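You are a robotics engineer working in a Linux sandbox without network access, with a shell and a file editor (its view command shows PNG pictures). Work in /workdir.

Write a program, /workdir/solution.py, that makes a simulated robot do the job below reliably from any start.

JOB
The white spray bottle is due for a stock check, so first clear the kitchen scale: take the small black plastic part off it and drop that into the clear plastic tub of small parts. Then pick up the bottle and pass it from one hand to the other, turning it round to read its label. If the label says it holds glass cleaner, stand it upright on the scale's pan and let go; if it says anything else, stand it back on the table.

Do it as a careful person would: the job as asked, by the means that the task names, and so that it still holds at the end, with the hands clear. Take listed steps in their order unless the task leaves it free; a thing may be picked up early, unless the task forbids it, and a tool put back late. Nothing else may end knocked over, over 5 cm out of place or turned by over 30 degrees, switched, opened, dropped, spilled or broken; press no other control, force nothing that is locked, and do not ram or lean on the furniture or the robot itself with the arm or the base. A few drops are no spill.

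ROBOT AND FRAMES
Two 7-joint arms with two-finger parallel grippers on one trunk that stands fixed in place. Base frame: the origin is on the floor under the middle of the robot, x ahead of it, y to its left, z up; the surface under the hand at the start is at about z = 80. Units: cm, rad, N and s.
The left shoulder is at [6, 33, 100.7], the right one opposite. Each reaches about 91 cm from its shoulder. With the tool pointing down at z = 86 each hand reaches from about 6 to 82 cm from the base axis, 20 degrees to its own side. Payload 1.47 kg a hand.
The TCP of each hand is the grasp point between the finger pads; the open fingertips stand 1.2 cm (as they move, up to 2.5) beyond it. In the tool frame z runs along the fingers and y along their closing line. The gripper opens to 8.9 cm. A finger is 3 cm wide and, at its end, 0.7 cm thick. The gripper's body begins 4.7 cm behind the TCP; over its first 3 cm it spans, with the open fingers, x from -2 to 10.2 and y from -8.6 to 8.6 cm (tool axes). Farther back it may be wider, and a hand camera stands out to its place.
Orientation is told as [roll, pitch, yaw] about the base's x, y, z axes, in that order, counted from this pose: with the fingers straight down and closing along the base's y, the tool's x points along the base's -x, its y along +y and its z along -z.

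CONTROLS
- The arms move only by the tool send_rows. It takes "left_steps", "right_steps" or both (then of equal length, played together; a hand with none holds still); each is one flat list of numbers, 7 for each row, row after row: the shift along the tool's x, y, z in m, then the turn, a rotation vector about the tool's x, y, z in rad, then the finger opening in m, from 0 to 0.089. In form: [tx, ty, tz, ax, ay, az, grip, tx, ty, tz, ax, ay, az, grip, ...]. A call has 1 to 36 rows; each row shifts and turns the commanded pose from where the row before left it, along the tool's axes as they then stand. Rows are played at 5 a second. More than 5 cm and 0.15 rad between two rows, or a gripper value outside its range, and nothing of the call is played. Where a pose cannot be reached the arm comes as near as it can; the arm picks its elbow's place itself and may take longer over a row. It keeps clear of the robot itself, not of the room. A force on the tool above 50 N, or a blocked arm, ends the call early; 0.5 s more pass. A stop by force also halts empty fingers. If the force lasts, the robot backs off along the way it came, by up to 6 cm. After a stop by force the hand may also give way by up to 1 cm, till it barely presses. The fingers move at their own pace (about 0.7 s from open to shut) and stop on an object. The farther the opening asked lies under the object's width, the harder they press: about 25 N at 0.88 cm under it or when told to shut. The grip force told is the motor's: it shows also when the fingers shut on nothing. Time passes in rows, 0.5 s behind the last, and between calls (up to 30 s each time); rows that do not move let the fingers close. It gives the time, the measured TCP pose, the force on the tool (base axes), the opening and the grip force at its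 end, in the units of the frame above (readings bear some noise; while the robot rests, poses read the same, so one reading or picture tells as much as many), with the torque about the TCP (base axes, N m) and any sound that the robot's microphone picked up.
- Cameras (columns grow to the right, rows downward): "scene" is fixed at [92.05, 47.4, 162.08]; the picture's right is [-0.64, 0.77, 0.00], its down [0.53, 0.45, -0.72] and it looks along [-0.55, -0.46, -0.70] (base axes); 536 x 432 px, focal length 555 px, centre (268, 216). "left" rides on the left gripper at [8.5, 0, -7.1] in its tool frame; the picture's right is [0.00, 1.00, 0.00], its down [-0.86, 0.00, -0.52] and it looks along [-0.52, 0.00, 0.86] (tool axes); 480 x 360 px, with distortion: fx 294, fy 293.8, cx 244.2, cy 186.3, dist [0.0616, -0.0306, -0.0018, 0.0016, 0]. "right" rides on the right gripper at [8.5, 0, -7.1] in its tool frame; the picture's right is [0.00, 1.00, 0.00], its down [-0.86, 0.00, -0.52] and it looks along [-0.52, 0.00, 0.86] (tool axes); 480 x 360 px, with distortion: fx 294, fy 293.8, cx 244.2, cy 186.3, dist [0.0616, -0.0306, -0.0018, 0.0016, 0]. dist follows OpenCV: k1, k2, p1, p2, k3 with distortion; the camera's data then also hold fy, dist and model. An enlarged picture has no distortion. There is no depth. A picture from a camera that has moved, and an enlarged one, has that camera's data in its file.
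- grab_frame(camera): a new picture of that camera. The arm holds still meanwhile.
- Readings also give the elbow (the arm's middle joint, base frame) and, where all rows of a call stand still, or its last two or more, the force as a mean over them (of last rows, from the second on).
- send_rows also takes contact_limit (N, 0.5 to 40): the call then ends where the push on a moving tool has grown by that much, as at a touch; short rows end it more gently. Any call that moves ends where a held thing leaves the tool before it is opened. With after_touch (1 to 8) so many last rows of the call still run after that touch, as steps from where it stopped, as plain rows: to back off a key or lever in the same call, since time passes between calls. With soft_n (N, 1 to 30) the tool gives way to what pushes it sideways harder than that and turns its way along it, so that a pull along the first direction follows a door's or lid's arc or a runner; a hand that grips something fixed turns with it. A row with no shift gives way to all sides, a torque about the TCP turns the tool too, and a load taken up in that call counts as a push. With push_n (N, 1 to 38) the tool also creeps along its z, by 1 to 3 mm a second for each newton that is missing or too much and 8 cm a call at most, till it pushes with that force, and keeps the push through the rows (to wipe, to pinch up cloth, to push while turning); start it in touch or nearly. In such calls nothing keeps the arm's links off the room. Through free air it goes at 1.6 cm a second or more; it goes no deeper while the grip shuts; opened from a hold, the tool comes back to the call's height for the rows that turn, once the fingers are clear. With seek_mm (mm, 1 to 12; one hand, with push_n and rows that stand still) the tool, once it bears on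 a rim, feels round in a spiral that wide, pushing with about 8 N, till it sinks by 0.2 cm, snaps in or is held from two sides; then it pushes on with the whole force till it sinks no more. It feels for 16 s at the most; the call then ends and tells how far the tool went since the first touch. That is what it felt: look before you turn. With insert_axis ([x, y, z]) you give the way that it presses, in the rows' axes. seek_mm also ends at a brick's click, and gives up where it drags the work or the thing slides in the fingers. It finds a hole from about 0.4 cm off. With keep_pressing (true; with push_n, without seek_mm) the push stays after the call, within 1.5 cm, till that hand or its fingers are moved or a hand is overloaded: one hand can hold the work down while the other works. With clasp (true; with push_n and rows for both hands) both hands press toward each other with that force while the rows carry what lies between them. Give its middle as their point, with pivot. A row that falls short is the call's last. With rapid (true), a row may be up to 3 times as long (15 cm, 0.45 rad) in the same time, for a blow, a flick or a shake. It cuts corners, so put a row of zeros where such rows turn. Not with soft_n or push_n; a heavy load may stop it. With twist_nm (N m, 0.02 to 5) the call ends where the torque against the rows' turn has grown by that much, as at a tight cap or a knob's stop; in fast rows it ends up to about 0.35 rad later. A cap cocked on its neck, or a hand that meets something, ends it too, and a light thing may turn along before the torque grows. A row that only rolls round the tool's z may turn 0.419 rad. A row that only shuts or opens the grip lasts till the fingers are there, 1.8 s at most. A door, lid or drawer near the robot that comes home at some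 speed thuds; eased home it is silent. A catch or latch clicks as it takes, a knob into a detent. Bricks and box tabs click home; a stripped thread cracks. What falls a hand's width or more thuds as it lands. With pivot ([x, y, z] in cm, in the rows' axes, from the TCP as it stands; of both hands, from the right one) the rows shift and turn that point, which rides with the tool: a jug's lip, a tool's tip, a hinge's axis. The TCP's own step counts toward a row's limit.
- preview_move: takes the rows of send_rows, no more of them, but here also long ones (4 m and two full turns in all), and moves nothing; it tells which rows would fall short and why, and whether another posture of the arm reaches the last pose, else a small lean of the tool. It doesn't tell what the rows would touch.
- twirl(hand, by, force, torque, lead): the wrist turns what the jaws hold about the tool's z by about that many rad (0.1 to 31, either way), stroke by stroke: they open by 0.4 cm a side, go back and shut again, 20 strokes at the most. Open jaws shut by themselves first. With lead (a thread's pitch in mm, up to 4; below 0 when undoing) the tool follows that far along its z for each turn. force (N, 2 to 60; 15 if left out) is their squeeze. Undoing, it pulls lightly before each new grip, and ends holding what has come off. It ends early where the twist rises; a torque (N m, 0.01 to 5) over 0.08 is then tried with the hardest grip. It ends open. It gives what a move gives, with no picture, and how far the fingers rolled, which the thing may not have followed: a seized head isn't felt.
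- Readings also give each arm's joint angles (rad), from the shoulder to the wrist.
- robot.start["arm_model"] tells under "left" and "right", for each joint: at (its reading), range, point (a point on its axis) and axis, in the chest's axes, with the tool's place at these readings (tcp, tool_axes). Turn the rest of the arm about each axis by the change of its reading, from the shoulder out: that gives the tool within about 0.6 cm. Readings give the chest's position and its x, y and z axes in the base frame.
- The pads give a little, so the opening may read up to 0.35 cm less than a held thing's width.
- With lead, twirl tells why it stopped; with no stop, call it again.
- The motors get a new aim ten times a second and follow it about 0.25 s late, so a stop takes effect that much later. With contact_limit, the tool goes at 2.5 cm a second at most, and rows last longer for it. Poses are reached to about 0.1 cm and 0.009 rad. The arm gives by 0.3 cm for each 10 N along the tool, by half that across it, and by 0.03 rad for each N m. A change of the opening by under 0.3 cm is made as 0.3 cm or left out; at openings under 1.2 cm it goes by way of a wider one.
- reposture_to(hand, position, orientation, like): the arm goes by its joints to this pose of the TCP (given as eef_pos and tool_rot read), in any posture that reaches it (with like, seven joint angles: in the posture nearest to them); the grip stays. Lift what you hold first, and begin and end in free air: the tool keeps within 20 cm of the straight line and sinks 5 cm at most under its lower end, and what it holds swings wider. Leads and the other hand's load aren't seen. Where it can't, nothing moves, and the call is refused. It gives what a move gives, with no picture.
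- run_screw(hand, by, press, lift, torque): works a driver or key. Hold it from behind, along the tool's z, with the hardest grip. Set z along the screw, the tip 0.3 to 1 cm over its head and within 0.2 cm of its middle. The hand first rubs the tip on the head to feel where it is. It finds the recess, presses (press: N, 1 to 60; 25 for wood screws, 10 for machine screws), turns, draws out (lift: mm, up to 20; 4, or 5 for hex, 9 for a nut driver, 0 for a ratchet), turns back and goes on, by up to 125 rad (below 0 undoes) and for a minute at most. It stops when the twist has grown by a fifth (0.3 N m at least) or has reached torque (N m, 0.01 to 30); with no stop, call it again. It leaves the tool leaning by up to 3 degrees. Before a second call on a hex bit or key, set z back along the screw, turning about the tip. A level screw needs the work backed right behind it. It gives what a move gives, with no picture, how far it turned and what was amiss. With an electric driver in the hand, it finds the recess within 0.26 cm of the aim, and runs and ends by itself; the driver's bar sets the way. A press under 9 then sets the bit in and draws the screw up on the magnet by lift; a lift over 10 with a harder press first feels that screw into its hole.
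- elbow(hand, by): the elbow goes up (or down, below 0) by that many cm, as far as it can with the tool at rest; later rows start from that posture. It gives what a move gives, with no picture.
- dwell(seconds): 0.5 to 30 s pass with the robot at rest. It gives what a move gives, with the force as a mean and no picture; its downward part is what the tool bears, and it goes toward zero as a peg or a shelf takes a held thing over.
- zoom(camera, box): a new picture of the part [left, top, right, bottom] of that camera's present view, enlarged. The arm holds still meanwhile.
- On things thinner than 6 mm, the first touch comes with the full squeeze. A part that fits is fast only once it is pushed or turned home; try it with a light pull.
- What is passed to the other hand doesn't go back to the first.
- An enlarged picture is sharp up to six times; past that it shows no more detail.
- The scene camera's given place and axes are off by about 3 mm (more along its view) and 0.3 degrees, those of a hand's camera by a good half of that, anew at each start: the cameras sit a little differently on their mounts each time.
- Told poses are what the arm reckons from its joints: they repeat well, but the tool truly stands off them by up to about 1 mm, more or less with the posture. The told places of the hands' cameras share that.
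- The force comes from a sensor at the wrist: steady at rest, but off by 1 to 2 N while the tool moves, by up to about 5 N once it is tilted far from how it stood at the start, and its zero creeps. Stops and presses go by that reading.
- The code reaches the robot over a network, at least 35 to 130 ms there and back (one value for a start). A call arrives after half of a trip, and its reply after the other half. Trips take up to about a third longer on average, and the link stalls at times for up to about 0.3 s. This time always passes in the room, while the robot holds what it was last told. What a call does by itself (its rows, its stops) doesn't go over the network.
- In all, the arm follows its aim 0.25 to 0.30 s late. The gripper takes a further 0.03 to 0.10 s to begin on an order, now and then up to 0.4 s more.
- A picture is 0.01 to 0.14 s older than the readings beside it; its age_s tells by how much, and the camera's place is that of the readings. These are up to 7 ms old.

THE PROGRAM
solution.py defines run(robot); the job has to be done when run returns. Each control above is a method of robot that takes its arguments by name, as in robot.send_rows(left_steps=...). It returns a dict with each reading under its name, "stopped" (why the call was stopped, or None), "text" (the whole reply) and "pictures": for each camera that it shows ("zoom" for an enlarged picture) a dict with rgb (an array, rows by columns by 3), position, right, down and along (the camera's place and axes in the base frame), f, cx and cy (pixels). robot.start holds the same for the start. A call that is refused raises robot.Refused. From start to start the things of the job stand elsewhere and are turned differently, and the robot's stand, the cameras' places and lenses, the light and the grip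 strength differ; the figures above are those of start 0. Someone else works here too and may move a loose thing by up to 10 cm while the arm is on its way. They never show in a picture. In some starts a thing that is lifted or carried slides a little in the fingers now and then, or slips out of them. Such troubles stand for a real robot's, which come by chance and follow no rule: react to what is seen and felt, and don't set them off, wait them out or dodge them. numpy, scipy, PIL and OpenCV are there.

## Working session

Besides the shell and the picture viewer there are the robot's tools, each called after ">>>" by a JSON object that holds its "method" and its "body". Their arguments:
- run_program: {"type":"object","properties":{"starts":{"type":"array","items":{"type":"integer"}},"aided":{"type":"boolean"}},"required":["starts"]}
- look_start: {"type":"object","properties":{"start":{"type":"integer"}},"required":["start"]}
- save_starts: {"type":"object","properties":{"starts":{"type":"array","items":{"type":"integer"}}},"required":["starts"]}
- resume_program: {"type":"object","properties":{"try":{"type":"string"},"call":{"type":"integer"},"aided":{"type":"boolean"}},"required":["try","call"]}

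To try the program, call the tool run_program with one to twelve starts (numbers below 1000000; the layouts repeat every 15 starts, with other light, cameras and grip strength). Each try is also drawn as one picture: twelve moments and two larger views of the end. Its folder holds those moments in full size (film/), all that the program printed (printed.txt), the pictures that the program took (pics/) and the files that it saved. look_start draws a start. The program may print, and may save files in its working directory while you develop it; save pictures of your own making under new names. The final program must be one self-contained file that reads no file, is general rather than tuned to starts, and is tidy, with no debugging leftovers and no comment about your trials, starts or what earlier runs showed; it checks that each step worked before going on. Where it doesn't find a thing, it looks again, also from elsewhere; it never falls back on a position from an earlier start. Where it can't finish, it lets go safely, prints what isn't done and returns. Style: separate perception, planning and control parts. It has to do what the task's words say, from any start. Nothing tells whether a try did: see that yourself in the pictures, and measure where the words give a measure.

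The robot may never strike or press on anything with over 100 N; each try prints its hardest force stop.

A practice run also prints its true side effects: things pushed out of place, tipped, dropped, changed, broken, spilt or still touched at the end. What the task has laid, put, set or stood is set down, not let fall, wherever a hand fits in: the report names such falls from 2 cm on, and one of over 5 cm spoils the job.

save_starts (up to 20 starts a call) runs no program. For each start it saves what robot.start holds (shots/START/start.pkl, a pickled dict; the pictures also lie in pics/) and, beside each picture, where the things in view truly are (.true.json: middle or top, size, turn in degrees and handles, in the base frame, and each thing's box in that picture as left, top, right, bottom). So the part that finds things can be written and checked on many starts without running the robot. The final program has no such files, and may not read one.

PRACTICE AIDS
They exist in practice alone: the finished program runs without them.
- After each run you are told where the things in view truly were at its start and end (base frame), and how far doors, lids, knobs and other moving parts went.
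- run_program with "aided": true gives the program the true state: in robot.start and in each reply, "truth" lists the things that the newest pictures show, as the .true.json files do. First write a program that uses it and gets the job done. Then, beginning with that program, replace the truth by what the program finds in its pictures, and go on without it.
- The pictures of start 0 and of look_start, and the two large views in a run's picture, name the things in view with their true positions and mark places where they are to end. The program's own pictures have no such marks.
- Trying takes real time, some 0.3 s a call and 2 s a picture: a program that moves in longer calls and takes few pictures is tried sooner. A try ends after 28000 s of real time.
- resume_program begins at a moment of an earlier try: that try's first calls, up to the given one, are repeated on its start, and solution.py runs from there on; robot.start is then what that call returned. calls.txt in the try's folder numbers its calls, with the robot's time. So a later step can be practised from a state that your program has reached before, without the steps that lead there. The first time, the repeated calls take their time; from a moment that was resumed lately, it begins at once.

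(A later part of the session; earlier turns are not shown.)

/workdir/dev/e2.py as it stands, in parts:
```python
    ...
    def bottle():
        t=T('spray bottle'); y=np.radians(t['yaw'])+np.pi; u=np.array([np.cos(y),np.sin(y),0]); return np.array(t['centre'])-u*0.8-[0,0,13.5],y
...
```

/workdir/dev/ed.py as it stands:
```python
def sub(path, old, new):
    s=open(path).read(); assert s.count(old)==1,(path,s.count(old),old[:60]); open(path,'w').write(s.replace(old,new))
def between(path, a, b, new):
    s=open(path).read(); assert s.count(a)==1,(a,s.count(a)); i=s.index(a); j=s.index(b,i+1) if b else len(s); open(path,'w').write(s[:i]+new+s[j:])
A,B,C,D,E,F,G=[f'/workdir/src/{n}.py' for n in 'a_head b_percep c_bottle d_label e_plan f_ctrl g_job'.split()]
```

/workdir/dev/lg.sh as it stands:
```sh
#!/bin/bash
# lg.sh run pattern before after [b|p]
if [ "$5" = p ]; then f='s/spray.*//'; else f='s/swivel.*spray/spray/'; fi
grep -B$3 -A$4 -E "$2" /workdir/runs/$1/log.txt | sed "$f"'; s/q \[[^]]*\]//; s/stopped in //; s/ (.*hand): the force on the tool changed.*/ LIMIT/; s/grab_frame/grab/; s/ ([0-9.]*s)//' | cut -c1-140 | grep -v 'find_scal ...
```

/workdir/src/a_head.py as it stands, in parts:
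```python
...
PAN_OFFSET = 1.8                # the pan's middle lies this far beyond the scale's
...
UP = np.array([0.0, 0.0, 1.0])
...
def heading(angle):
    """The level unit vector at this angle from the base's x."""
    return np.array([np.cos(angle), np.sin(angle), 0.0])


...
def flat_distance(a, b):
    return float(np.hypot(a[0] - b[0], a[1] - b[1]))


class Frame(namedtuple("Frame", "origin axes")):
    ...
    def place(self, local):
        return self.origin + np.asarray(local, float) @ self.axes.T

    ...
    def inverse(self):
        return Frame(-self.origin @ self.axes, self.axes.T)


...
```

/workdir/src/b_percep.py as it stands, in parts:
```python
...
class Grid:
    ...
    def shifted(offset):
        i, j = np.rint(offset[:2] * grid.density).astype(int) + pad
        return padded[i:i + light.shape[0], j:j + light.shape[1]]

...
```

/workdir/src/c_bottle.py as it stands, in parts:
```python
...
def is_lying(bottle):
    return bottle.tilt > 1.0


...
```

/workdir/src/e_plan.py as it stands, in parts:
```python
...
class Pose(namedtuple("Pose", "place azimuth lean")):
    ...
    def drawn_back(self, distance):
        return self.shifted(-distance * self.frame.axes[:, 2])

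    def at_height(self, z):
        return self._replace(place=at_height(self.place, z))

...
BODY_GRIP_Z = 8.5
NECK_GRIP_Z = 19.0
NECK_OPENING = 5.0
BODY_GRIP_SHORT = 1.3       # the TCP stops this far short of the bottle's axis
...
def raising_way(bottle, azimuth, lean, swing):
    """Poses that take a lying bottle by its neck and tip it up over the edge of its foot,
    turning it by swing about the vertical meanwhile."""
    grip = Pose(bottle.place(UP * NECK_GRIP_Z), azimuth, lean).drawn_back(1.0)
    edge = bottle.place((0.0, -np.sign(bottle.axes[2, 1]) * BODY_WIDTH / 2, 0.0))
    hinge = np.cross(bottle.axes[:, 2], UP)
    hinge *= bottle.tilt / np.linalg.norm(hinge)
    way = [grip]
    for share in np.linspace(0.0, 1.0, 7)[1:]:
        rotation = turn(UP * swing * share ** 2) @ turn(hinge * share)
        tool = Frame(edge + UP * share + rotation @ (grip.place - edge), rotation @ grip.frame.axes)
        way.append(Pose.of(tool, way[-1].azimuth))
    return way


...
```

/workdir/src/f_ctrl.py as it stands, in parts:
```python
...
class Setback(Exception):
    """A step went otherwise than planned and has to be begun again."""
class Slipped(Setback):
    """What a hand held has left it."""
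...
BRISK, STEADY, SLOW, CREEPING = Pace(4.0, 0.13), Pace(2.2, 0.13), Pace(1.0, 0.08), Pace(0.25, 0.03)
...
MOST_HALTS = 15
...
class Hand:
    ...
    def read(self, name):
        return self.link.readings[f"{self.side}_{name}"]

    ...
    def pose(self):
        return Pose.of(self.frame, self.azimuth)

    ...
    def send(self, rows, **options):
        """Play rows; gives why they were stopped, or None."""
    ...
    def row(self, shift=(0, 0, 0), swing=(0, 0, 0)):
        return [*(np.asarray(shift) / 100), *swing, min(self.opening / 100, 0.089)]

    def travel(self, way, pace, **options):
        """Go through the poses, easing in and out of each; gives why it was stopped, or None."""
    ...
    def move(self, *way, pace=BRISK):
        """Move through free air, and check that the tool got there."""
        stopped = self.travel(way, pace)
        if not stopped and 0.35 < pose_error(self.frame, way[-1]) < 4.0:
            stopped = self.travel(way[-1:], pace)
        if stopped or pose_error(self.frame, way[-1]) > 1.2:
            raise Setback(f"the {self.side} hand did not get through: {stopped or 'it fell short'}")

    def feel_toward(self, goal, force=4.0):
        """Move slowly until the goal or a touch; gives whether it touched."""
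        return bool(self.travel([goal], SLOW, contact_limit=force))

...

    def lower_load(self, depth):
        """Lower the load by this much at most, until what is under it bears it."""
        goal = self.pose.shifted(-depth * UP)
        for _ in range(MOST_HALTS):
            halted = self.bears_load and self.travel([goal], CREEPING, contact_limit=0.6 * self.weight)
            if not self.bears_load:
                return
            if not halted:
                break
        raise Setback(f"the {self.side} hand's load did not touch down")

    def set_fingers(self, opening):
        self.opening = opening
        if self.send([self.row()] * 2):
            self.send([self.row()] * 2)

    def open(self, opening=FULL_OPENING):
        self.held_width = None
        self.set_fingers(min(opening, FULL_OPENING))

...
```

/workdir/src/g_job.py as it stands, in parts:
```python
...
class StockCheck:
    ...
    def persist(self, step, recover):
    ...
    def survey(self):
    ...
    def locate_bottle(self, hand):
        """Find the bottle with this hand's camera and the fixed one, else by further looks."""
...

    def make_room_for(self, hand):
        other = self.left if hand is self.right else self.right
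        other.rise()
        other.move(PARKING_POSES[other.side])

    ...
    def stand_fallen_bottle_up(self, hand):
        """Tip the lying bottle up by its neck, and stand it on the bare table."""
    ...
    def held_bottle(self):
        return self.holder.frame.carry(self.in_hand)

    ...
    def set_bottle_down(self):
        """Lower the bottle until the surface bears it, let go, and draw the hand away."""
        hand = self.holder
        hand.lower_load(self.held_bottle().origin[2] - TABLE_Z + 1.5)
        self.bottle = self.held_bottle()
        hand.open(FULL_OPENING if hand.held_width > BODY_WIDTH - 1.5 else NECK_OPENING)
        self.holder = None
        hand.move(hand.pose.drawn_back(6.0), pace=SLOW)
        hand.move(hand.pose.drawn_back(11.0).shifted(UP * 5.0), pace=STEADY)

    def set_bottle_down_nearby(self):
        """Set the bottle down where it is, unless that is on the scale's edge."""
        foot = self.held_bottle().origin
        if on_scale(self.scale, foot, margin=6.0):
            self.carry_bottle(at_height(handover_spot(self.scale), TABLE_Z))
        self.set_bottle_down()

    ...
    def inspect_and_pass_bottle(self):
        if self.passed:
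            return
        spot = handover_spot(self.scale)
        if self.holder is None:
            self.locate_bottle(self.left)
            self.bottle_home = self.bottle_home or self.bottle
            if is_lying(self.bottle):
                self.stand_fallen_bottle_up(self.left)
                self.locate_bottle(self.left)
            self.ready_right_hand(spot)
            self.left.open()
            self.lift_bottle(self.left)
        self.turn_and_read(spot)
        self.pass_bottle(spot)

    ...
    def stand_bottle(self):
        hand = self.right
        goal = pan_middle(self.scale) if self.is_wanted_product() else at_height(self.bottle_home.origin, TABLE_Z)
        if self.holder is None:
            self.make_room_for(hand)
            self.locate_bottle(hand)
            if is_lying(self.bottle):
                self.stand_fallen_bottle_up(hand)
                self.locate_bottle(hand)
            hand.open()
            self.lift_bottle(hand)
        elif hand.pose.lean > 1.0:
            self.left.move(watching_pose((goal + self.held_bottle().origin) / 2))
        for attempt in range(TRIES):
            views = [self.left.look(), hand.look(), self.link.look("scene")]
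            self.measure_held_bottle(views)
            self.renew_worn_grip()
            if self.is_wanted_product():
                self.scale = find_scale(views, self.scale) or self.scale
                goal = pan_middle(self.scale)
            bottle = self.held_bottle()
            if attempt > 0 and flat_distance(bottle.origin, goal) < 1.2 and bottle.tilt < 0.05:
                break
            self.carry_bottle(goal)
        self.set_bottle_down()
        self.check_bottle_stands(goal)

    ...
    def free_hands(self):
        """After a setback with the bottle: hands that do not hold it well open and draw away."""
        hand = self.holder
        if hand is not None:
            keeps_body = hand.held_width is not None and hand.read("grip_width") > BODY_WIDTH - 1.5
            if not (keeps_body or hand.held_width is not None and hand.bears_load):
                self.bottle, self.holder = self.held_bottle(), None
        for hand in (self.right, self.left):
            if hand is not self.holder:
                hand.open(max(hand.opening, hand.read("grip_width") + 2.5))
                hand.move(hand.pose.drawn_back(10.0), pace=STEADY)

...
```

>>> {"method": "run_program", "body": {"starts": [2,11], "aided": true}}

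```text
start 2: the program ran to its end; ended at 115 s after 64 calls; force stops 0; side effects: spray is still touched; picture: runs/014_start2/film.png
truly, at the start (base frame, cm): swivel housing middle [49.0, -20.9, 82.9], turned -60.0 degrees; plastic tub middle [74.2, 2.3, 82.4], turned -137.0 degrees; spray bottle middle [37.8, 7.9, 93.5], turned -22.0 degrees; kitchen scale pan top [49.8, -15.0, 81.8], turned -90.0 degrees; spray bottle trigger middle [34.4, 9.2, 102.5], turned to -0.0 degrees (shut 0.0, open 20.0); kitchen scale tare button middle [39.4, -20.5, 81.9], slid to -0.0 (shut 0.0, open 0.2); kitchen scale middle [48.0, -15.0, 80.9], turned -90.0 degrees; slotted terminal screw middle [62.7, -32.4, 82.8], turned to 0.0 degrees (shut 0.0, open 340.0); cross-head terminal screw middle [62.3, -35.6, 82.8], turned to 0.0 degrees (shut 0.0, open 340.0); terminal block middle [62.5, -34.0, 81.3], turned -97.0 degrees; radio board middle [63.5, -21.5, 80.9], turned -114.0 degrees; lamp driver board middle [62.5, -11.0, 80.9], turned -71.0 degrees; cleaning brush middle [61.5, -48.0, 81.7], turned -78.0 degrees; sooted glass fuse middle [69.6, -15.8, 80.3], turned -55.0 degrees; stripped cable end middle [73.1, -30.7, 82.0], turned -70.0 degrees; rechargeable battery middle [60.8, 22.6, 82.8], turned -15.0 degrees
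truly, at the end (base frame, cm): swivel housing middle [49.0, -20.9, 82.9], turned -60.0 degrees; plastic tub middle [74.2, 2.3, 82.4], turned -137.0 degrees; spray bottle middle [44.7, 8.6, 93.5], turned -5.0 degrees; kitchen scale pan top [49.8, -15.0, 81.8], turned -90.0 degrees; spray bottle trigger middle [41.0, 8.8, 102.5], turned to -0.0 degrees (shut 0.0, open 20.0); kitchen scale middle [48.0, -15.0, 80.9], turned -90.0 degrees; kitchen scale tare button middle [39.4, -20.5, 81.9], slid to -0.0 (shut 0.0, open 0.2); lamp driver board middle [62.5, -11.0, 80.9], turned -71.0 degrees; repair form pad middle [62.9, 12.6, 80.3], turned -97.0 degrees; rechargeable battery middle [60.8, 22.6, 82.8], turned -15.0 degrees; radio board middle [63.5, -21.5, 80.9], turned -114.0 degrees; rechargeable battery middle [61.0, 24.8, 82.8], turned -38.0 degrees; rechargeable battery middle [61.1, 26.9, 82.8], turned -61.0 degrees; sooted glass fuse middle [69.6, -15.8, 80.3], turned -55.0 degrees; rechargeable battery middle [61.3, 29.1, 82.8], turned -84.0 degrees; battery rack middle [61.2, 28.0, 80.8], turned -94.0 degrees
truly, parts that move: spray bottle trigger turns from 0 (shut) to 20 (open) degrees: -0 at the start, -0 to -0 on the way, -0 at the end; kitchen scale tare button slides from 0 (shut) to 2 (open) mm: -0 at the start, -0 to -0 on the way, -0 at the end; slotted terminal screw turns from 0 (shut) to 340 (open) degrees: 0 at the start, 0 to 0 on the way, 0 at the end; cross-head terminal screw turns from 0 (shut) to 340 (open) degrees: 0 at the start, 0 to 0 on the way, 0 at the end; tool drawer slides from 0 (shut) to 300 (open) mm: 0 at the start, 0 to 0 on the way, 0 at the end
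The bottle has fallen over; standing it up.
Trying again: the left hand's load did not touch down.
Stopping: the left hand has no clear way to turn the bottle. Not done: pass the bottle over and read its label; stand the bottle down.
Could not let go as intended: the left hand's load did not touch down.

start 11: the program ran to its end; ended at 111 s after 60 calls; force stops 0; side effects: none; picture: runs/014_start11/film.png
truly, at the start (base frame, cm): swivel housing middle [51.7, -25.2, 82.9], turned -56.0 degrees; plastic tub middle [74.2, -2.7, 82.4], turned -137.0 degrees; spray bottle middle [50.4, 8.6, 93.5], turned -28.0 degrees; kitchen scale pan top [49.8, -20.0, 81.8], turned -90.0 degrees; spray bottle trigger middle [47.1, 10.3, 102.5], turned to -0.0 degrees (shut 0.0, open 20.0); kitchen scale tare button middle [39.4, -25.5, 81.9], slid to -0.0 (shut 0.0, open 0.2); rechargeable battery middle [60.8, 17.6, 82.8], turned -15.0 degrees; rechargeable battery middle [61.0, 19.8, 82.8], turned -38.0 degrees; rechargeable battery middle [61.1, 21.9, 82.8], turned -61.0 degrees; rechargeable battery middle [61.3, 24.1, 82.8], turned -84.0 degrees; kitchen scale middle [48.0, -20.0, 80.9], turned -90.0 degrees; rechargeable battery middle [61.4, 26.2, 82.8], turned -107.0 degrees; repair form pad middle [62.9, 7.6, 80.3], turned -97.0 degrees; battery rack middle [61.2, 23.0, 80.8], turned -94.0 degrees; rechargeable battery middle [61.6, 28.4, 82.8], turned -130.0 degrees
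truly, at the end (base frame, cm): swivel housing middle [52.1, -24.8, 82.9], turned -57.0 degrees; plastic tub middle [74.2, -2.7, 82.4], turned -137.0 degrees; spray bottle middle [45.1, 4.6, 93.5], turned 2.0 degrees; kitchen scale pan top [49.9, -19.9, 81.8], turned -90.0 degrees; kitchen scale middle [48.1, -19.9, 80.9], turned -90.0 degrees; spray bottle trigger middle [41.4, 4.4, 102.5], turned to -0.0 degrees (shut 0.0, open 20.0); kitchen scale tare button middle [39.5, -25.5, 81.9], slid to -0.0 (shut 0.0, open 0.2); lamp driver board middle [62.5, -16.0, 80.9], turned -71.0 degrees; radio board middle [63.5, -26.5, 80.9], turned -114.0 degrees; sooted glass fuse middle [69.6, -20.8, 80.3], turned -55.0 degrees; slotted terminal screw middle [62.7, -37.4, 82.8], turned to 0.0 degrees (shut 0.0, open 340.0); repair form pad middle [62.9, 7.6, 80.3], turned -97.0 degrees; terminal block middle [62.5, -39.0, 81.3], turned -97.0 degrees; cross-head terminal screw middle [62.3, -40.6, 82.8], turned to 0.0 degrees (shut 0.0, open 340.0); small nut middle [71.3, 0.4, 80.1], turned -80.0 degrees; hinge cap middle [74.7, -5.1, 80.9], turned -145.0 degrees
truly, parts that move: spray bottle trigger turns from 0 (shut) to 20 (open) degrees: -0 at the start, -0 to -0 on the way, -0 at the end; kitchen scale tare button slides from 0 (shut) to 2 (open) mm: -0 at the start, -0 to -0 on the way, -0 at the end; slotted terminal screw turns from 0 (shut) to 340 (open) degrees: 0 at the start, 0 to 0 on the way, 0 at the end; cross-head terminal screw turns from 0 (shut) to 340 (open) degrees: 0 at the start, 0 to 0 on the way, 0 at the end
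The bottle has fallen over; standing it up.
Trying again: the left hand's load did not touch down.
Stopping: the left hand has no clear way to turn the bottle. Not done: pass the bottle over and read its label; stand the bottle down.
```

```bash
cd /workdir && dev/lg.sh 014_start2 'fallen over' 4 48
```

```text
12 dwel r t 25.8 [41.95, -37.98, 118.03]  F [0.2, 0.4, 0.3] w 8.9 
13 grab scene view 4 spray  [42.5, 25.1, 82.7] -26.0 91
14 grab left view 5 spray  [42.5, 25.1, 82.7] -26.0 91
   find_bottle [36.82 12.94 83.09] yaw 154.1 tilt 91.8
PRINT The bottle has fallen over; standing it up.
15 send r t 32.3 [41.96, -37.97, 118.04]  F [0.1, 0.2, 0.4] w 8.9 
16 send l t 34.0 [41.52, 17.19, 115.94]  F [-0.1, -0.1, -0.1] w 4.99 
17 send l t 37.5 [48.33, 36.67, 93.21]  F [-0.1, -0.2, -0.5] w 4.99 
18 grab left view 6 spray  [42.5, 25.1, 82.7] -26.0 91
   fit_bottle [36.76 12.82 83.14] yaw 154.1 tilt 92.3 s=32.9 True
19 send l t 39.1 [46.77, 33.43, 88.14]  F [0.1, 0.3, -0.1] w 4.99 
20 send l t 42.1 [45.28, 30.4, 83.19]  F [0.0, 0.3, -0.3] w 4.99 
21 send l t 44.1 [45.27, 30.39, 83.18]  F [0.7, 0.8, -1.0] w 3.23 
22 send l t 51.9 [37.33, 14.04, 101.28]  F [0.2, 0.2, -8.2] w 3.2 
23 send l t 55.1 [35.16, 9.74, 103.13]  F [-0.4, 0.3, -7.8] w 3.2 
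24 send l t 56.0 [35.07, 9.34, 102.92]  F [0.0, -0.1, -8.0] w 3.2 
25 grab left view 7 spray  [35.3, 10.3, 96.5] -31.0 6
26 zoom scene view 8 spray  [35.3, 10.3, 96.5] -31.0 6
   fit_bottle [36.28 11.93 83.46] yaw 153.8 tilt 5.2 s=30.7 True
27 send l t 57.7 [35.85, 11.01, 103.74]  F [-0.7, 0.2, -7.6] w 3.2 
28 send l t 61.9 [44.43, 8.3, 103.04]  F [-0.1, 0.2, -7.5] w 3.2 
29 send l t 65.6 [44.45, 8.3, 99.92]  F [0.0, 0.1, -7.1] w 3.2 row 16 LIMIT
30 send l t 66.8 [44.4, 8.24, 99.93]  F [0.2, 0.3, -6.2] w 3.2 row 3 LIMIT
31 send l t 68.0 [44.41, 8.34, 99.93]  F [-0.1, -0.3, -6.2] w 3.2 row 3 LIMIT
32 send l t 69.2 [44.35, 8.25, 99.92]  F [0.1, 0.5, -5.6] w 3.2 row 3 LIMIT
33 send l t 70.5 [44.36, 8.31, 99.94]  F [-0.2, -0.1, -6.3] w 3.2 row 3 LIMIT
34 send l t 71.6 [44.33, 8.33, 99.94]  F [-0.4, 0.1, -7.1] w 3.2 row 3 LIMIT
35 send l t 72.7 [44.37, 8.28, 99.94]  F [-0.3, 0.0, -6.8] w 3.2 row 3 LIMIT
36 send l t 73.9 [44.37, 8.28, 99.94]  F [-0.3, -0.1, -6.0] w 3.2 row 3 LIMIT
37 send l t 75.1 [44.39, 8.31, 99.95]  F [-0.3, -0.3, -6.3] w 3.2 row 3 LIMIT
38 send l t 76.3 [44.39, 8.3, 99.95]  F [-0.5, -0.2, -6.3] w 3.2 row 3 LIMIT
39 send l t 77.5 [44.38, 8.3, 99.95]  F [-0.3, -0.1, -6.3] w 3.2 row 3 LIMIT
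40 send l t 78.7 [44.38, 8.3, 99.94]  F [-0.4, 0.0, -6.2] w 3.2 row 3 LIMIT
41 send l t 79.9 [44.38, 8.3, 99.94]  F [-0.3, 0.0, -6.3] w 3.2 row 3 LIMIT
42 send l t 81.1 [44.38, 8.3, 99.94]  F [-0.2, -0.1, -6.2] w 3.2 row 3 LIMIT
43 send l t 82.3 [44.38, 8.27, 99.94]  F [-0.2, -0.2, -6.3] w 3.2 row 3 LIMIT
PRINT Trying again: the left hand's load did not touch down.
44 send r t 83.3 [42.0, -37.98, 118.02]  F [0.3, 0.2, 0.0] w 8.9 
45 send r t 85.1 [38.09, -41.98, 126.3]  F [-0.1, 0.5, -0.3] w 8.9 
46 send l t 87.1 [44.97, 8.19, 102.57]  F [0.2, 0.5, -7.9] w 3.2 
47 send r t 90.9 [44.88, -9.58, 98.52]  F [-0.1, 0.3, 0.5] w 8.9 
48 grab right view 9 spray  [44.7, 8.6, 96.1] -5.0 1
   fit_bottle [44.95  9.62 82.22] yaw 179.7 tilt 0.4 s=6.5 False
49 zoom right view 10 spray  [44.7, 8.6, 96.1] -5.0 1
   read_label ['GLASS CLEANER', 'NEW']
PRINT Stopping: the left hand has no clear way to turn the bottle. Not done: pass the bottle over and read its label; stand the bottle down.
50 send l t 98.5 [44.88, 8.16, 99.93]  F [-0.1, 0.1, -7.0] w 3.2 row 13 LIMIT
51 send l t 99.7 [44.85, 8.15, 99.93]  F [0.1, 0.0, -6.5] w 3.2 row 3 LIMIT
52 send l t 100.9 [44.86, 8.13, 99.93]  F [-0.3, 0.1, -6.5] w 3.2 row 3 LIMIT
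53 send l t 102.1 [44.83, 8.13, 99.93]  F [0.1, 0.1, -6.7] w 3.2 row 3 LIMIT
54 send l t 103.3 [44.91, 8.16, 99.93]  F [-0.4, -0.2, -7.0] w 3.2 row 3 LIMIT
55 send l t 104.5 [44.87, 8.19, 99.93]  F [0.0, 0.2, -7.0] w 3.2 row 3 LIMIT
56 send l t 105.6 [44.89, 8.17, 99.93]  F [-0.2, 0.0, -7.1] w 3.2 row 3 LIMIT
```

View /workdir/runs/014_start2/film.png

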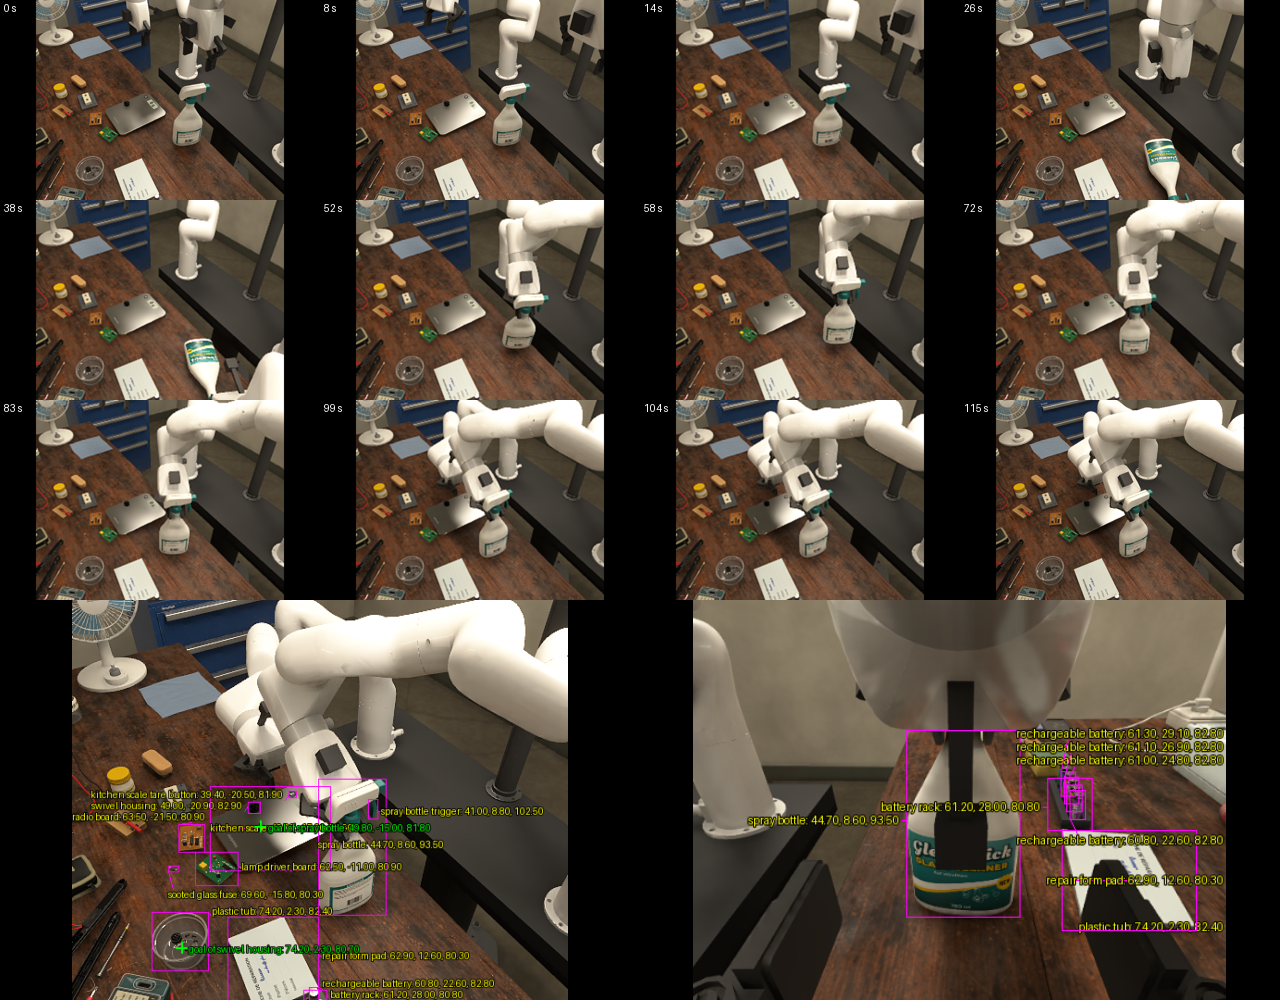

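```bash
cd /workdir && python - <<'E'
exec(open('/workdir/dev/ed.py').read())
between(F,"    def lower_load(","    def set_fingers(",'''    def lower_load(self, depth):
        """Lower the load by this much at most, until what is under it bears it or halts it twice."""
        goal = self.pose.shifted(-depth * UP)
        for _ in range(MOST_HALTS):
            height = self.pose.place[2]
            halted = self.bears_load and self.travel([goal], CREEPING, contact_limit=0.6 * self.weight)
            if not self.bears_load or halted and height - self.pose.place[2] < 0.1:
                return
            if not halted:
                break
        raise Setback(f"the {self.side} hand's load did not touch down")

''')
sub(G,"""            if not (keeps_body or hand.held_width is not None and hand.bears_load):
                self.bottle, self.holder = self.held_bottle(), None
""","""            if not (keeps_body or hand.held_width is not None and hand.bears_load):
                self.bottle, self.holder = self.held_bottle(), None
            elif abs(self.as_gripped.inverse().origin[2] - NECK_GRIP_Z) < 2.5:
                self.set_bottle_down_nearby()
""")
sub(G,"""            self.locate_bottle(hand)
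            if is_lying(self.bottle):
                self.stand_fallen_bottle_up(hand)
                self.locate_bottle(hand)
            hand.open()
""","""            self.locate_upright_bottle(hand)
            if flat_distance(self.bottle.origin, goal) < 2.0:
                return
            hand.open()
""")
sub(G,"""            self.locate_bottle(self.left)
            self.bottle_home = self.bottle_home or self.bottle
            if is_lying(self.bottle):
                self.stand_fallen_bottle_up(self.left)
                self.locate_bottle(self.left)
""","""            self.locate_upright_bottle(self.left)
            self.bottle_home = self.bottle_home or self.bottle
""")
sub(G,"""    def make_room_for(self""","""    def locate_upright_bottle(self, hand):
        self.locate_bottle(hand)
        if is_lying(self.bottle):
            self.stand_fallen_bottle_up(hand)
            self.locate_bottle(hand)
        if is_lying(self.bottle):
            raise Setback("the bottle does not stay upright")

    def make_room_for(self""")
E
cat > dev/hook_rdrop.py <<'E'
# practice: the right hand lets the bottle go on its way to the scale (where: by the scale's place)
_cb=StockCheck.carry_bottle; _DONE=[]
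def _carry(self,goal):
    if self.holder is self.right and not _DONE:
        _DONE.append(1); h=self.right
        dy={-15:14.0,-20:8.9,-10:9.6}[5*round(self.scale.origin[1]/5)]
        _cb(self,goal+np.array([0,dy,0.]))
        h.opening=7.5; h.send([h.row()]*4); h.opening=0.0; h.held_width=None
        raise Slipped('practice drop')
    _cb(self,goal)
StockCheck.carry_bottle=_carry
def _hook_run(self):
    self.survey(); self.still_to_do.pop(0)
    self.faces_read=[['GLASS CLEANER']]
    self.persist(self.inspect_and_pass_bottle, self.free_hands)
    self.persist(self.stand_bottle, self.free_hands)
StockCheck.run=_hook_run
_pm=pan_middle
def pan_middle(scale): return scale.place((PAN_OFFSET,3.0,0.0))
E
./build.sh harness hook_topple
```

```text
1966 solution.py
```

>>> {"method": "run_program", "body": {"starts": [2], "aided": true}}

```text
start 2: the program ran to its end; ended at 266 s after 139 calls; force stops 0; side effects: none; picture: runs/015_start2/film.png
truly, at the start (base frame, cm): swivel housing middle [49.0, -20.9, 82.9], turned -60.0 degrees; plastic tub middle [74.2, 2.3, 82.4], turned -137.0 degrees; spray bottle middle [37.8, 7.9, 93.5], turned -22.0 degrees; kitchen scale pan top [49.8, -15.0, 81.8], turned -90.0 degrees; spray bottle trigger middle [34.4, 9.2, 102.5], turned to -0.0 degrees (shut 0.0, open 20.0); kitchen scale tare button middle [39.4, -20.5, 81.9], slid to -0.0 (shut 0.0, open 0.2); kitchen scale middle [48.0, -15.0, 80.9], turned -90.0 degrees; slotted terminal screw middle [62.7, -32.4, 82.8], turned to 0.0 degrees (shut 0.0, open 340.0); cross-head terminal screw middle [62.3, -35.6, 82.8], turned to 0.0 degrees (shut 0.0, open 340.0); terminal block middle [62.5, -34.0, 81.3], turned -97.0 degrees; radio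 board middle [63.5, -21.5, 80.9], turned -114.0 degrees; lamp driver board middle [62.5, -11.0, 80.9], turned -71.0 degrees; cleaning brush middle [61.5, -48.0, 81.7], turned -78.0 degrees; sooted glass fuse middle [69.6, -15.8, 80.3], turned -55.0 degrees; stripped cable end middle [73.1, -30.7, 82.0], turned -70.0 degrees; rechargeable battery middle [60.8, 22.6, 82.8], turned -15.0 degrees
truly, at the end (base frame, cm): swivel housing middle [49.0, -21.5, 82.9], turned -60.0 degrees; plastic tub middle [74.2, 2.3, 82.4], turned -137.0 degrees; spray bottle middle [49.5, -14.5, 95.3], turned -89.0 degrees; kitchen scale pan top [49.8, -15.0, 81.8], turned -90.0 degrees; terminal block middle [62.5, -34.0, 81.3], turned -97.0 degrees; spray bottle trigger middle [49.4, -10.9, 104.3], turned to -0.0 degrees (shut 0.0, open 20.0); kitchen scale tare button middle [39.4, -20.5, 81.9], slid to -0.0 (shut 0.0, open 0.2); kitchen scale middle [48.0, -15.0, 80.9], turned -90.0 degrees; radio board middle [63.5, -21.5, 80.9], turned -114.0 degrees; cleaning brush middle [61.5, -48.0, 81.7], turned -78.0 degrees; lid middle [71.0, -45.0, 84.7], turned -120.0 degrees; stripped cable end middle [73.1, -30.7, 82.0], turned -70.0 degrees; flux jar middle [71.0, -45.0, 82.5], turned -120.0 degrees; cable lug block middle [74.0, -33.0, 81.2], turned -70.0 degrees; lamp driver board middle [62.5, -11.0, 80.9], turned -71.0 degrees; sooted glass fuse middle [69.6, -15.8, 80.3], turned -55.0 degrees
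truly, parts that move: spray bottle trigger turns from 0 (shut) to 20 (open) degrees: -0 at the start, -0 to -0 on the way, -0 at the end; kitchen scale tare button slides from 0 (shut) to 2 (open) mm: -0 at the start, -0 to -0 on the way, -0 at the end; slotted terminal screw turns from 0 (shut) to 340 (open) degrees: 0 at the start, 0 to 0 on the way, 0 at the end; cross-head terminal screw turns from 0 (shut) to 340 (open) degrees: 0 at the start, 0 to 0 on the way, 0 at the end; tool drawer slides from 0 (shut) to 300 (open) mm: 0 at the start, 0 to 0 on the way, 0 at the end
The bottle has fallen over; standing it up.
Trying again: the fingers do not get round the bottle's neck.
The bottle has fallen over; standing it up.
Trying again: the fingers do not get round the bottle's neck.
The bottle has fallen over; standing it up.
Trying again: the bottle does not stay upright.
The bottle has fallen over; standing it up.
```

```bash
cd /workdir && dev/lg.sh 015_start2 'fallen over' 3 24 | head -125 | cut -c1-110
```

```text
13 grab scene view 4 spray  [41.6, 25.2, 82.7] -29.0 91
14 grab left view 5 spray  [41.6, 25.2, 82.7] -29.0 91
   find_bottle [34.88 13.6  83.09] yaw 150.0 tilt 91.8
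PRINT The bottle has fallen over; standing it up.
15 send r t 30.2 [42.01, -38.08, 118.11]  F [-0.2, 0.4, 0.2] w 8.9 
16 send l t 32.2 [41.65, 17.23, 115.99]  F [-0.1, 0.0, -0.1] w 4.99 
17 send l t 35.4 [48.01, 36.51, 93.32]  F [0.2, -0.3, -0.3] w 4.99 
18 grab left view 6 spray  [41.6, 25.2, 82.7] -29.0 91
   fit_bottle [34.82 13.48 83.09] yaw 150.0 tilt 91.8 s=31.5 True
19 send l t 37.1 [46.24, 33.37, 88.19]  F [0.3, 0.1, 0.2] w 4.99 
20 send l t 40.0 [44.92, 30.94, 84.33]  F [0.4, -0.6, 0.3] w 4.96 row 7 LIMIT
PRINT Trying again: the fingers do not get round the bottle's neck.
21 send r t 41.0 [42.01, -38.05, 118.03]  F [0.1, 0.0, 0.3] w 8.9 
22 send r t 42.7 [38.07, -42.05, 126.28]  F [0.0, 0.1, 0.3] w 8.9 
23 send l t 43.9 [44.92, 30.95, 84.34]  F [0.2, 0.2, -0.1] w 7.49 
24 send l t 45.9 [47.77, 35.87, 92.58]  F [0.0, 0.3, -0.1] w 7.49 
25 grab scene view 7 spray  [41.1, 25.6, 82.7] -22.0 91
26 grab left view 8 spray  [41.1, 25.6, 82.7] -22.0 91
   find_bottle [35.92 13.09 83.14] yaw 157.3 tilt 92.3
PRINT The bottle has fallen over; standing it up.
27 send r t 50.7 [41.96, -38.02, 117.96]  F [-0.3, 0.0, 0.2] w 8.9 
28 send l t 52.1 [47.81, 35.88, 101.99]  F [0.2, 0.0, -0.5] w 7.49 
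29 send l t 53.5 [47.81, 35.87, 101.99]  F [0.3, 0.2, -0.3] w 4.99 
30 send l t 54.9 [46.05, 37.36, 93.04]  F [-0.2, 0.4, -0.1] w 4.99 
31 grab left view 9 spray  [41.1, 25.6, 82.7] -22.0 91
   fit_bottle [35.97 13.09 83.09] yaw 157.3 tilt 91.8 s=33.2 True
32 send l t 56.5 [44.84, 34.22, 88.35]  F [0.0, 0.1, 0.0] w 4.99 
33 send l t 59.3 [43.95, 31.89, 84.62]  F [0.0, -0.5, 0.6] w 4.99 row 7 LIMIT
PRINT Trying again: the fingers do not get round the bottle's neck.
34 send r t 60.3 [41.96, -38.02, 117.98]  F [0.1, 0.0, 0.2] w 8.9 
35 send r t 62.0 [37.98, -42.05, 126.29]  F [0.1, 0.2, 0.7] w 8.9 
36 send l t 63.2 [43.93, 31.91, 84.61]  F [0.1, 0.1, -0.4] w 7.49 
37 send l t 65.0 [46.02, 37.21, 92.88]  F [0.3, 0.1, -0.4] w 7.49 
38 grab scene view 10 spray  [40.8, 25.8, 82.7] -18.0 91
39 grab left view 11 spray  [40.8, 25.8, 82.7] -18.0 91
   find_bottle [36.33 13.08 83.14] yaw 160.9 tilt 92.3
PRINT The bottle has fallen over; standing it up.
40 send r t 70.8 [41.98, -38.01, 117.96]  F [-0.2, 0.2, 0.0] w 8.9 
41 send l t 72.2 [46.1, 37.17, 102.06]  F [-0.1, 0.1, -0.4] w 7.49 
42 send l t 73.6 [46.11, 37.16, 102.07]  F [0.1, 0.0, -0.2] w 4.99 
43 send l t 75.1 [44.92, 37.96, 93.04]  F [0.1, -0.2, -0.2] w 4.99 
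44 grab left view 12 spray  [40.8, 25.8, 82.7] -18.0 91
   fit_bottle [36.39 13.02 83.09] yaw 160.9 tilt 91.8 s=31.6 True
45 send l t 76.7 [43.92, 34.71, 88.27]  F [0.2, 0.0, -0.3] w 4.99 
46 send l t 79.7 [42.75, 31.52, 83.24]  F [0.4, -0.2, -0.4] w 4.99 
47 send l t 80.9 [42.74, 31.52, 83.26]  F [0.5, 1.6, -0.1] w 3.23 
48 send l t 88.7 [36.6, 14.1, 100.99]  F [0.0, 0.1, -7.6] w 3.2 
49 send l t 91.1 [35.0, 9.49, 102.88]  F [-0.2, 0.1, -8.2] w 3.2 
50 grab left view 13 spray  [35.2, 10.7, 96.4] -27.0 5
51 zoom scene view 14 spray  [35.2, 10.7, 96.4] -27.0 5
   fit_bottle [36.09 12.2  83.25] yaw 160.4 tilt 4.3 s=27.1 True
52 send l t 92.8 [35.58, 10.94, 103.73]  F [-0.2, 0.3, -7.7] w 3.2 
53 send l t 97.1 [44.36, 7.91, 103.1]  F [-0.3, 0.0, -7.9] w 3.2 
54 send l t 100.8 [44.28, 7.77, 100.08]  F [0.2, 0.2, -6.0] w 3.2 row 16 LIMIT
55 send l t 102.0 [44.3, 7.81, 100.08]  F [-0.4, -0.2, -6.3] w 3.2 row 3 LIMIT
56 send l t 103.2 [44.33, 7.8, 100.11]  F [1.0, -0.5, 0.7] w 4.96 
57 send l t 105.4 [42.76, 3.33, 103.51]  F [-0.1, 0.1, -7.9] w 4.86 
58 send l t 107.6 [39.85, -4.89, 115.14]  F [0.1, 0.2, -7.1] w 4.86 
59 grab scene view 15 spray  [40.6, -4.9, 107.8] -25.0 9
60 grab left view 16 spray  [40.5, -5.0, 107.8] -25.0 9
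   find_bottle None
--
73 grab scene view 20 spray  [53.0, 13.0, 82.7] -111.0 91
74 grab left view 21 spray  [53.0, 13.0, 82.7] -111.0 91
   find_bottle [40.24 17.85 82.95] yaw 68.6 tilt 90.5
PRINT The bottle has fallen over; standing it up.
75 send r t 140.5 [42.01, -38.0, 118.06]  F [0.2, 0.1, 0.3] w 8.9 
76 send l t 141.7 [31.82, 24.07, 134.1]  F [0.0, 0.2, -0.3] w 4.96 
77 send l t 147.4 [61.63, 9.52, 95.27]  F [0.1, 0.1, 0.3] w 4.96 
78 grab left view 22 spray  [53.0, 13.0, 82.7] -111.0 91
   fit_bottle [40.13 17.85 83.24] yaw 68.6 tilt 93.2 s=25.0 True
79 send l t 149.2 [59.69, 10.18, 88.86]  F [0.0, 0.3, -0.2] w 4.96 
80 send l t 152.5 [58.13, 10.8, 83.25]  F [-0.4, 0.3, 0.8] w 4.96 row 7 LIMIT
81 send l t 153.7 [58.24, 10.77, 83.41]  F [0.8, 1.2, 2.7] w 3.17 
82 send l t 162.2 [41.16, 18.1, 100.81]  F [0.1, 0.1, -8.1] w 3.14 
83 send l t 164.6 [36.49, 16.82, 102.77]  F [0.0, 0.2, -8.0] w 3.14 
84 send l t 165.6 [36.45, 16.71, 102.62]  F [0.1, 0.1, -7.7] w 3.14 
85 grab left view 23 spray  [37.5, 17.4, 96.7] -71.0 0
86 zoom scene view 24 spray  [37.5, 17.4, 96.7] -71.0 0
   fit_bottle [36.82 16.97 83.16] yaw 108.9 tilt 2.1 s=32.0 True
87 send l t 167.1 [35.79, 16.54, 103.32]  F [0.1, 0.4, -8.0] w 3.14 
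88 send l t 172.2 [43.67, 8.84, 102.72]  F [-0.1, 0.1, -7.6] w 3.14 
89 send l t 176.1 [43.7, 8.88, 99.49]  F [0.1, 0.7, -4.7] w 3.14 row 17 LIMIT
90 send l t 177.3 [43.7, 8.88, 99.5]  F [0.0, 0.0, 0.1] w 4.99 
91 send l t 179.3 [38.09, 6.94, 100.7]  F [0.0, 0.2, 0.2] w 4.99 
92 send l t 181.2 [27.86, 3.55, 107.99]  F [0.4, 0.0, 0.2] w 4.99 
93 grab scene view 25 spray  [45.3, 9.8, 93.5] -71.0 0
94 grab left view 26 spray  [45.3, 9.8, 93.5] -71.0 0
   find_bottle [45.52  9.68 80.  ] yaw 109.7 tilt 0.0
95 send r t 190.3 [44.83, -17.56, 98.39]  F [-0.1, 0.6, 0.0] w 8.9 
```

View /workdir/runs/015_start2/film.png

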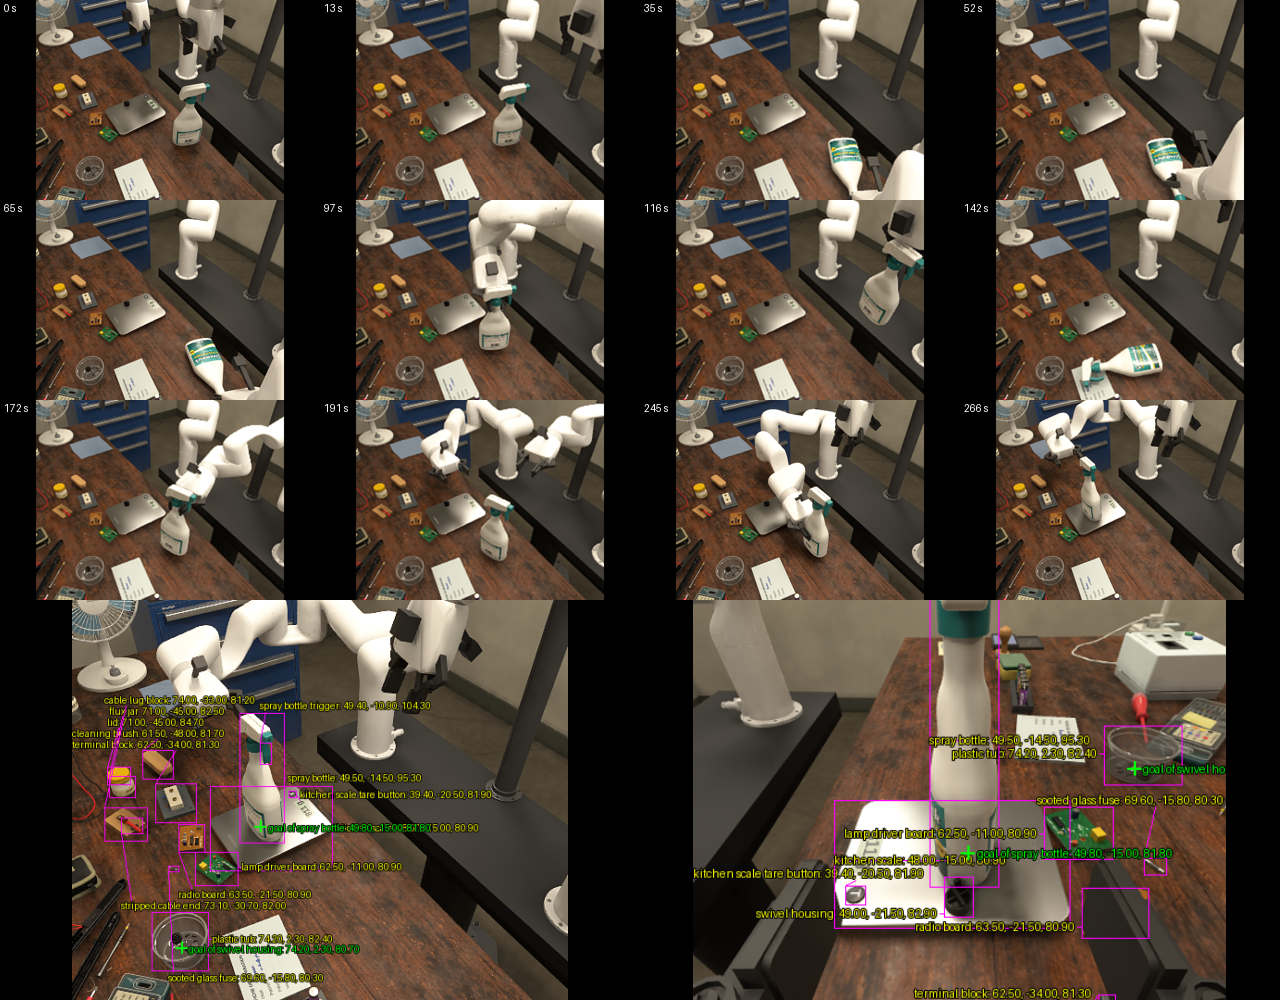

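```bash
cd /workdir && python - <<'E'
exec(open('/workdir/dev/ed.py').read())
sub(E,"NECK_GRIP_Z = 19.0\n","NECK_GRIP = np.array([-0.35, 0.0, 18.6])     # a little away from the trigger\n")
sub(E,"bottle.place(UP * NECK_GRIP_Z)","bottle.place(NECK_GRIP)")
sub(G,"- NECK_GRIP_Z) < 2.5","- NECK_GRIP[2]) < 2.5")
sub(E,"""    def at_height(self, z):""","""    def withdrawn(self, distance):
        \"\"\"Away from what stands between the fingers: level if the tool leans far, else along the fingers.\"\"\"
        if abs(self.lean) < 0.6:
            return self.drawn_back(distance)
        return self.shifted(-distance * np.sign(self.lean) * heading(self.azimuth))

    def at_height(self, z):""")
sub(G,"""        hand.move(hand.pose.drawn_back(6.0), pace=SLOW)
        hand.move(hand.pose.drawn_back(11.0).shifted(UP * 5.0), pace=STEADY)
""","""        clear = hand.pose.withdrawn(6.0)
        if hand.feel_toward(clear, force=3.0):
            hand.move(clear, pace=CREEPING)
        hand.move(clear.withdrawn(11.0).shifted(UP * 5.0), pace=STEADY)
""")
sub(G,"                hand.move(hand.pose.drawn_back(10.0), pace=STEADY)","                hand.move(hand.pose.drawn_back(10.0), pace=STEADY)")
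E
./build.sh harness hook_topple
```

```text
1974 solution.py
```

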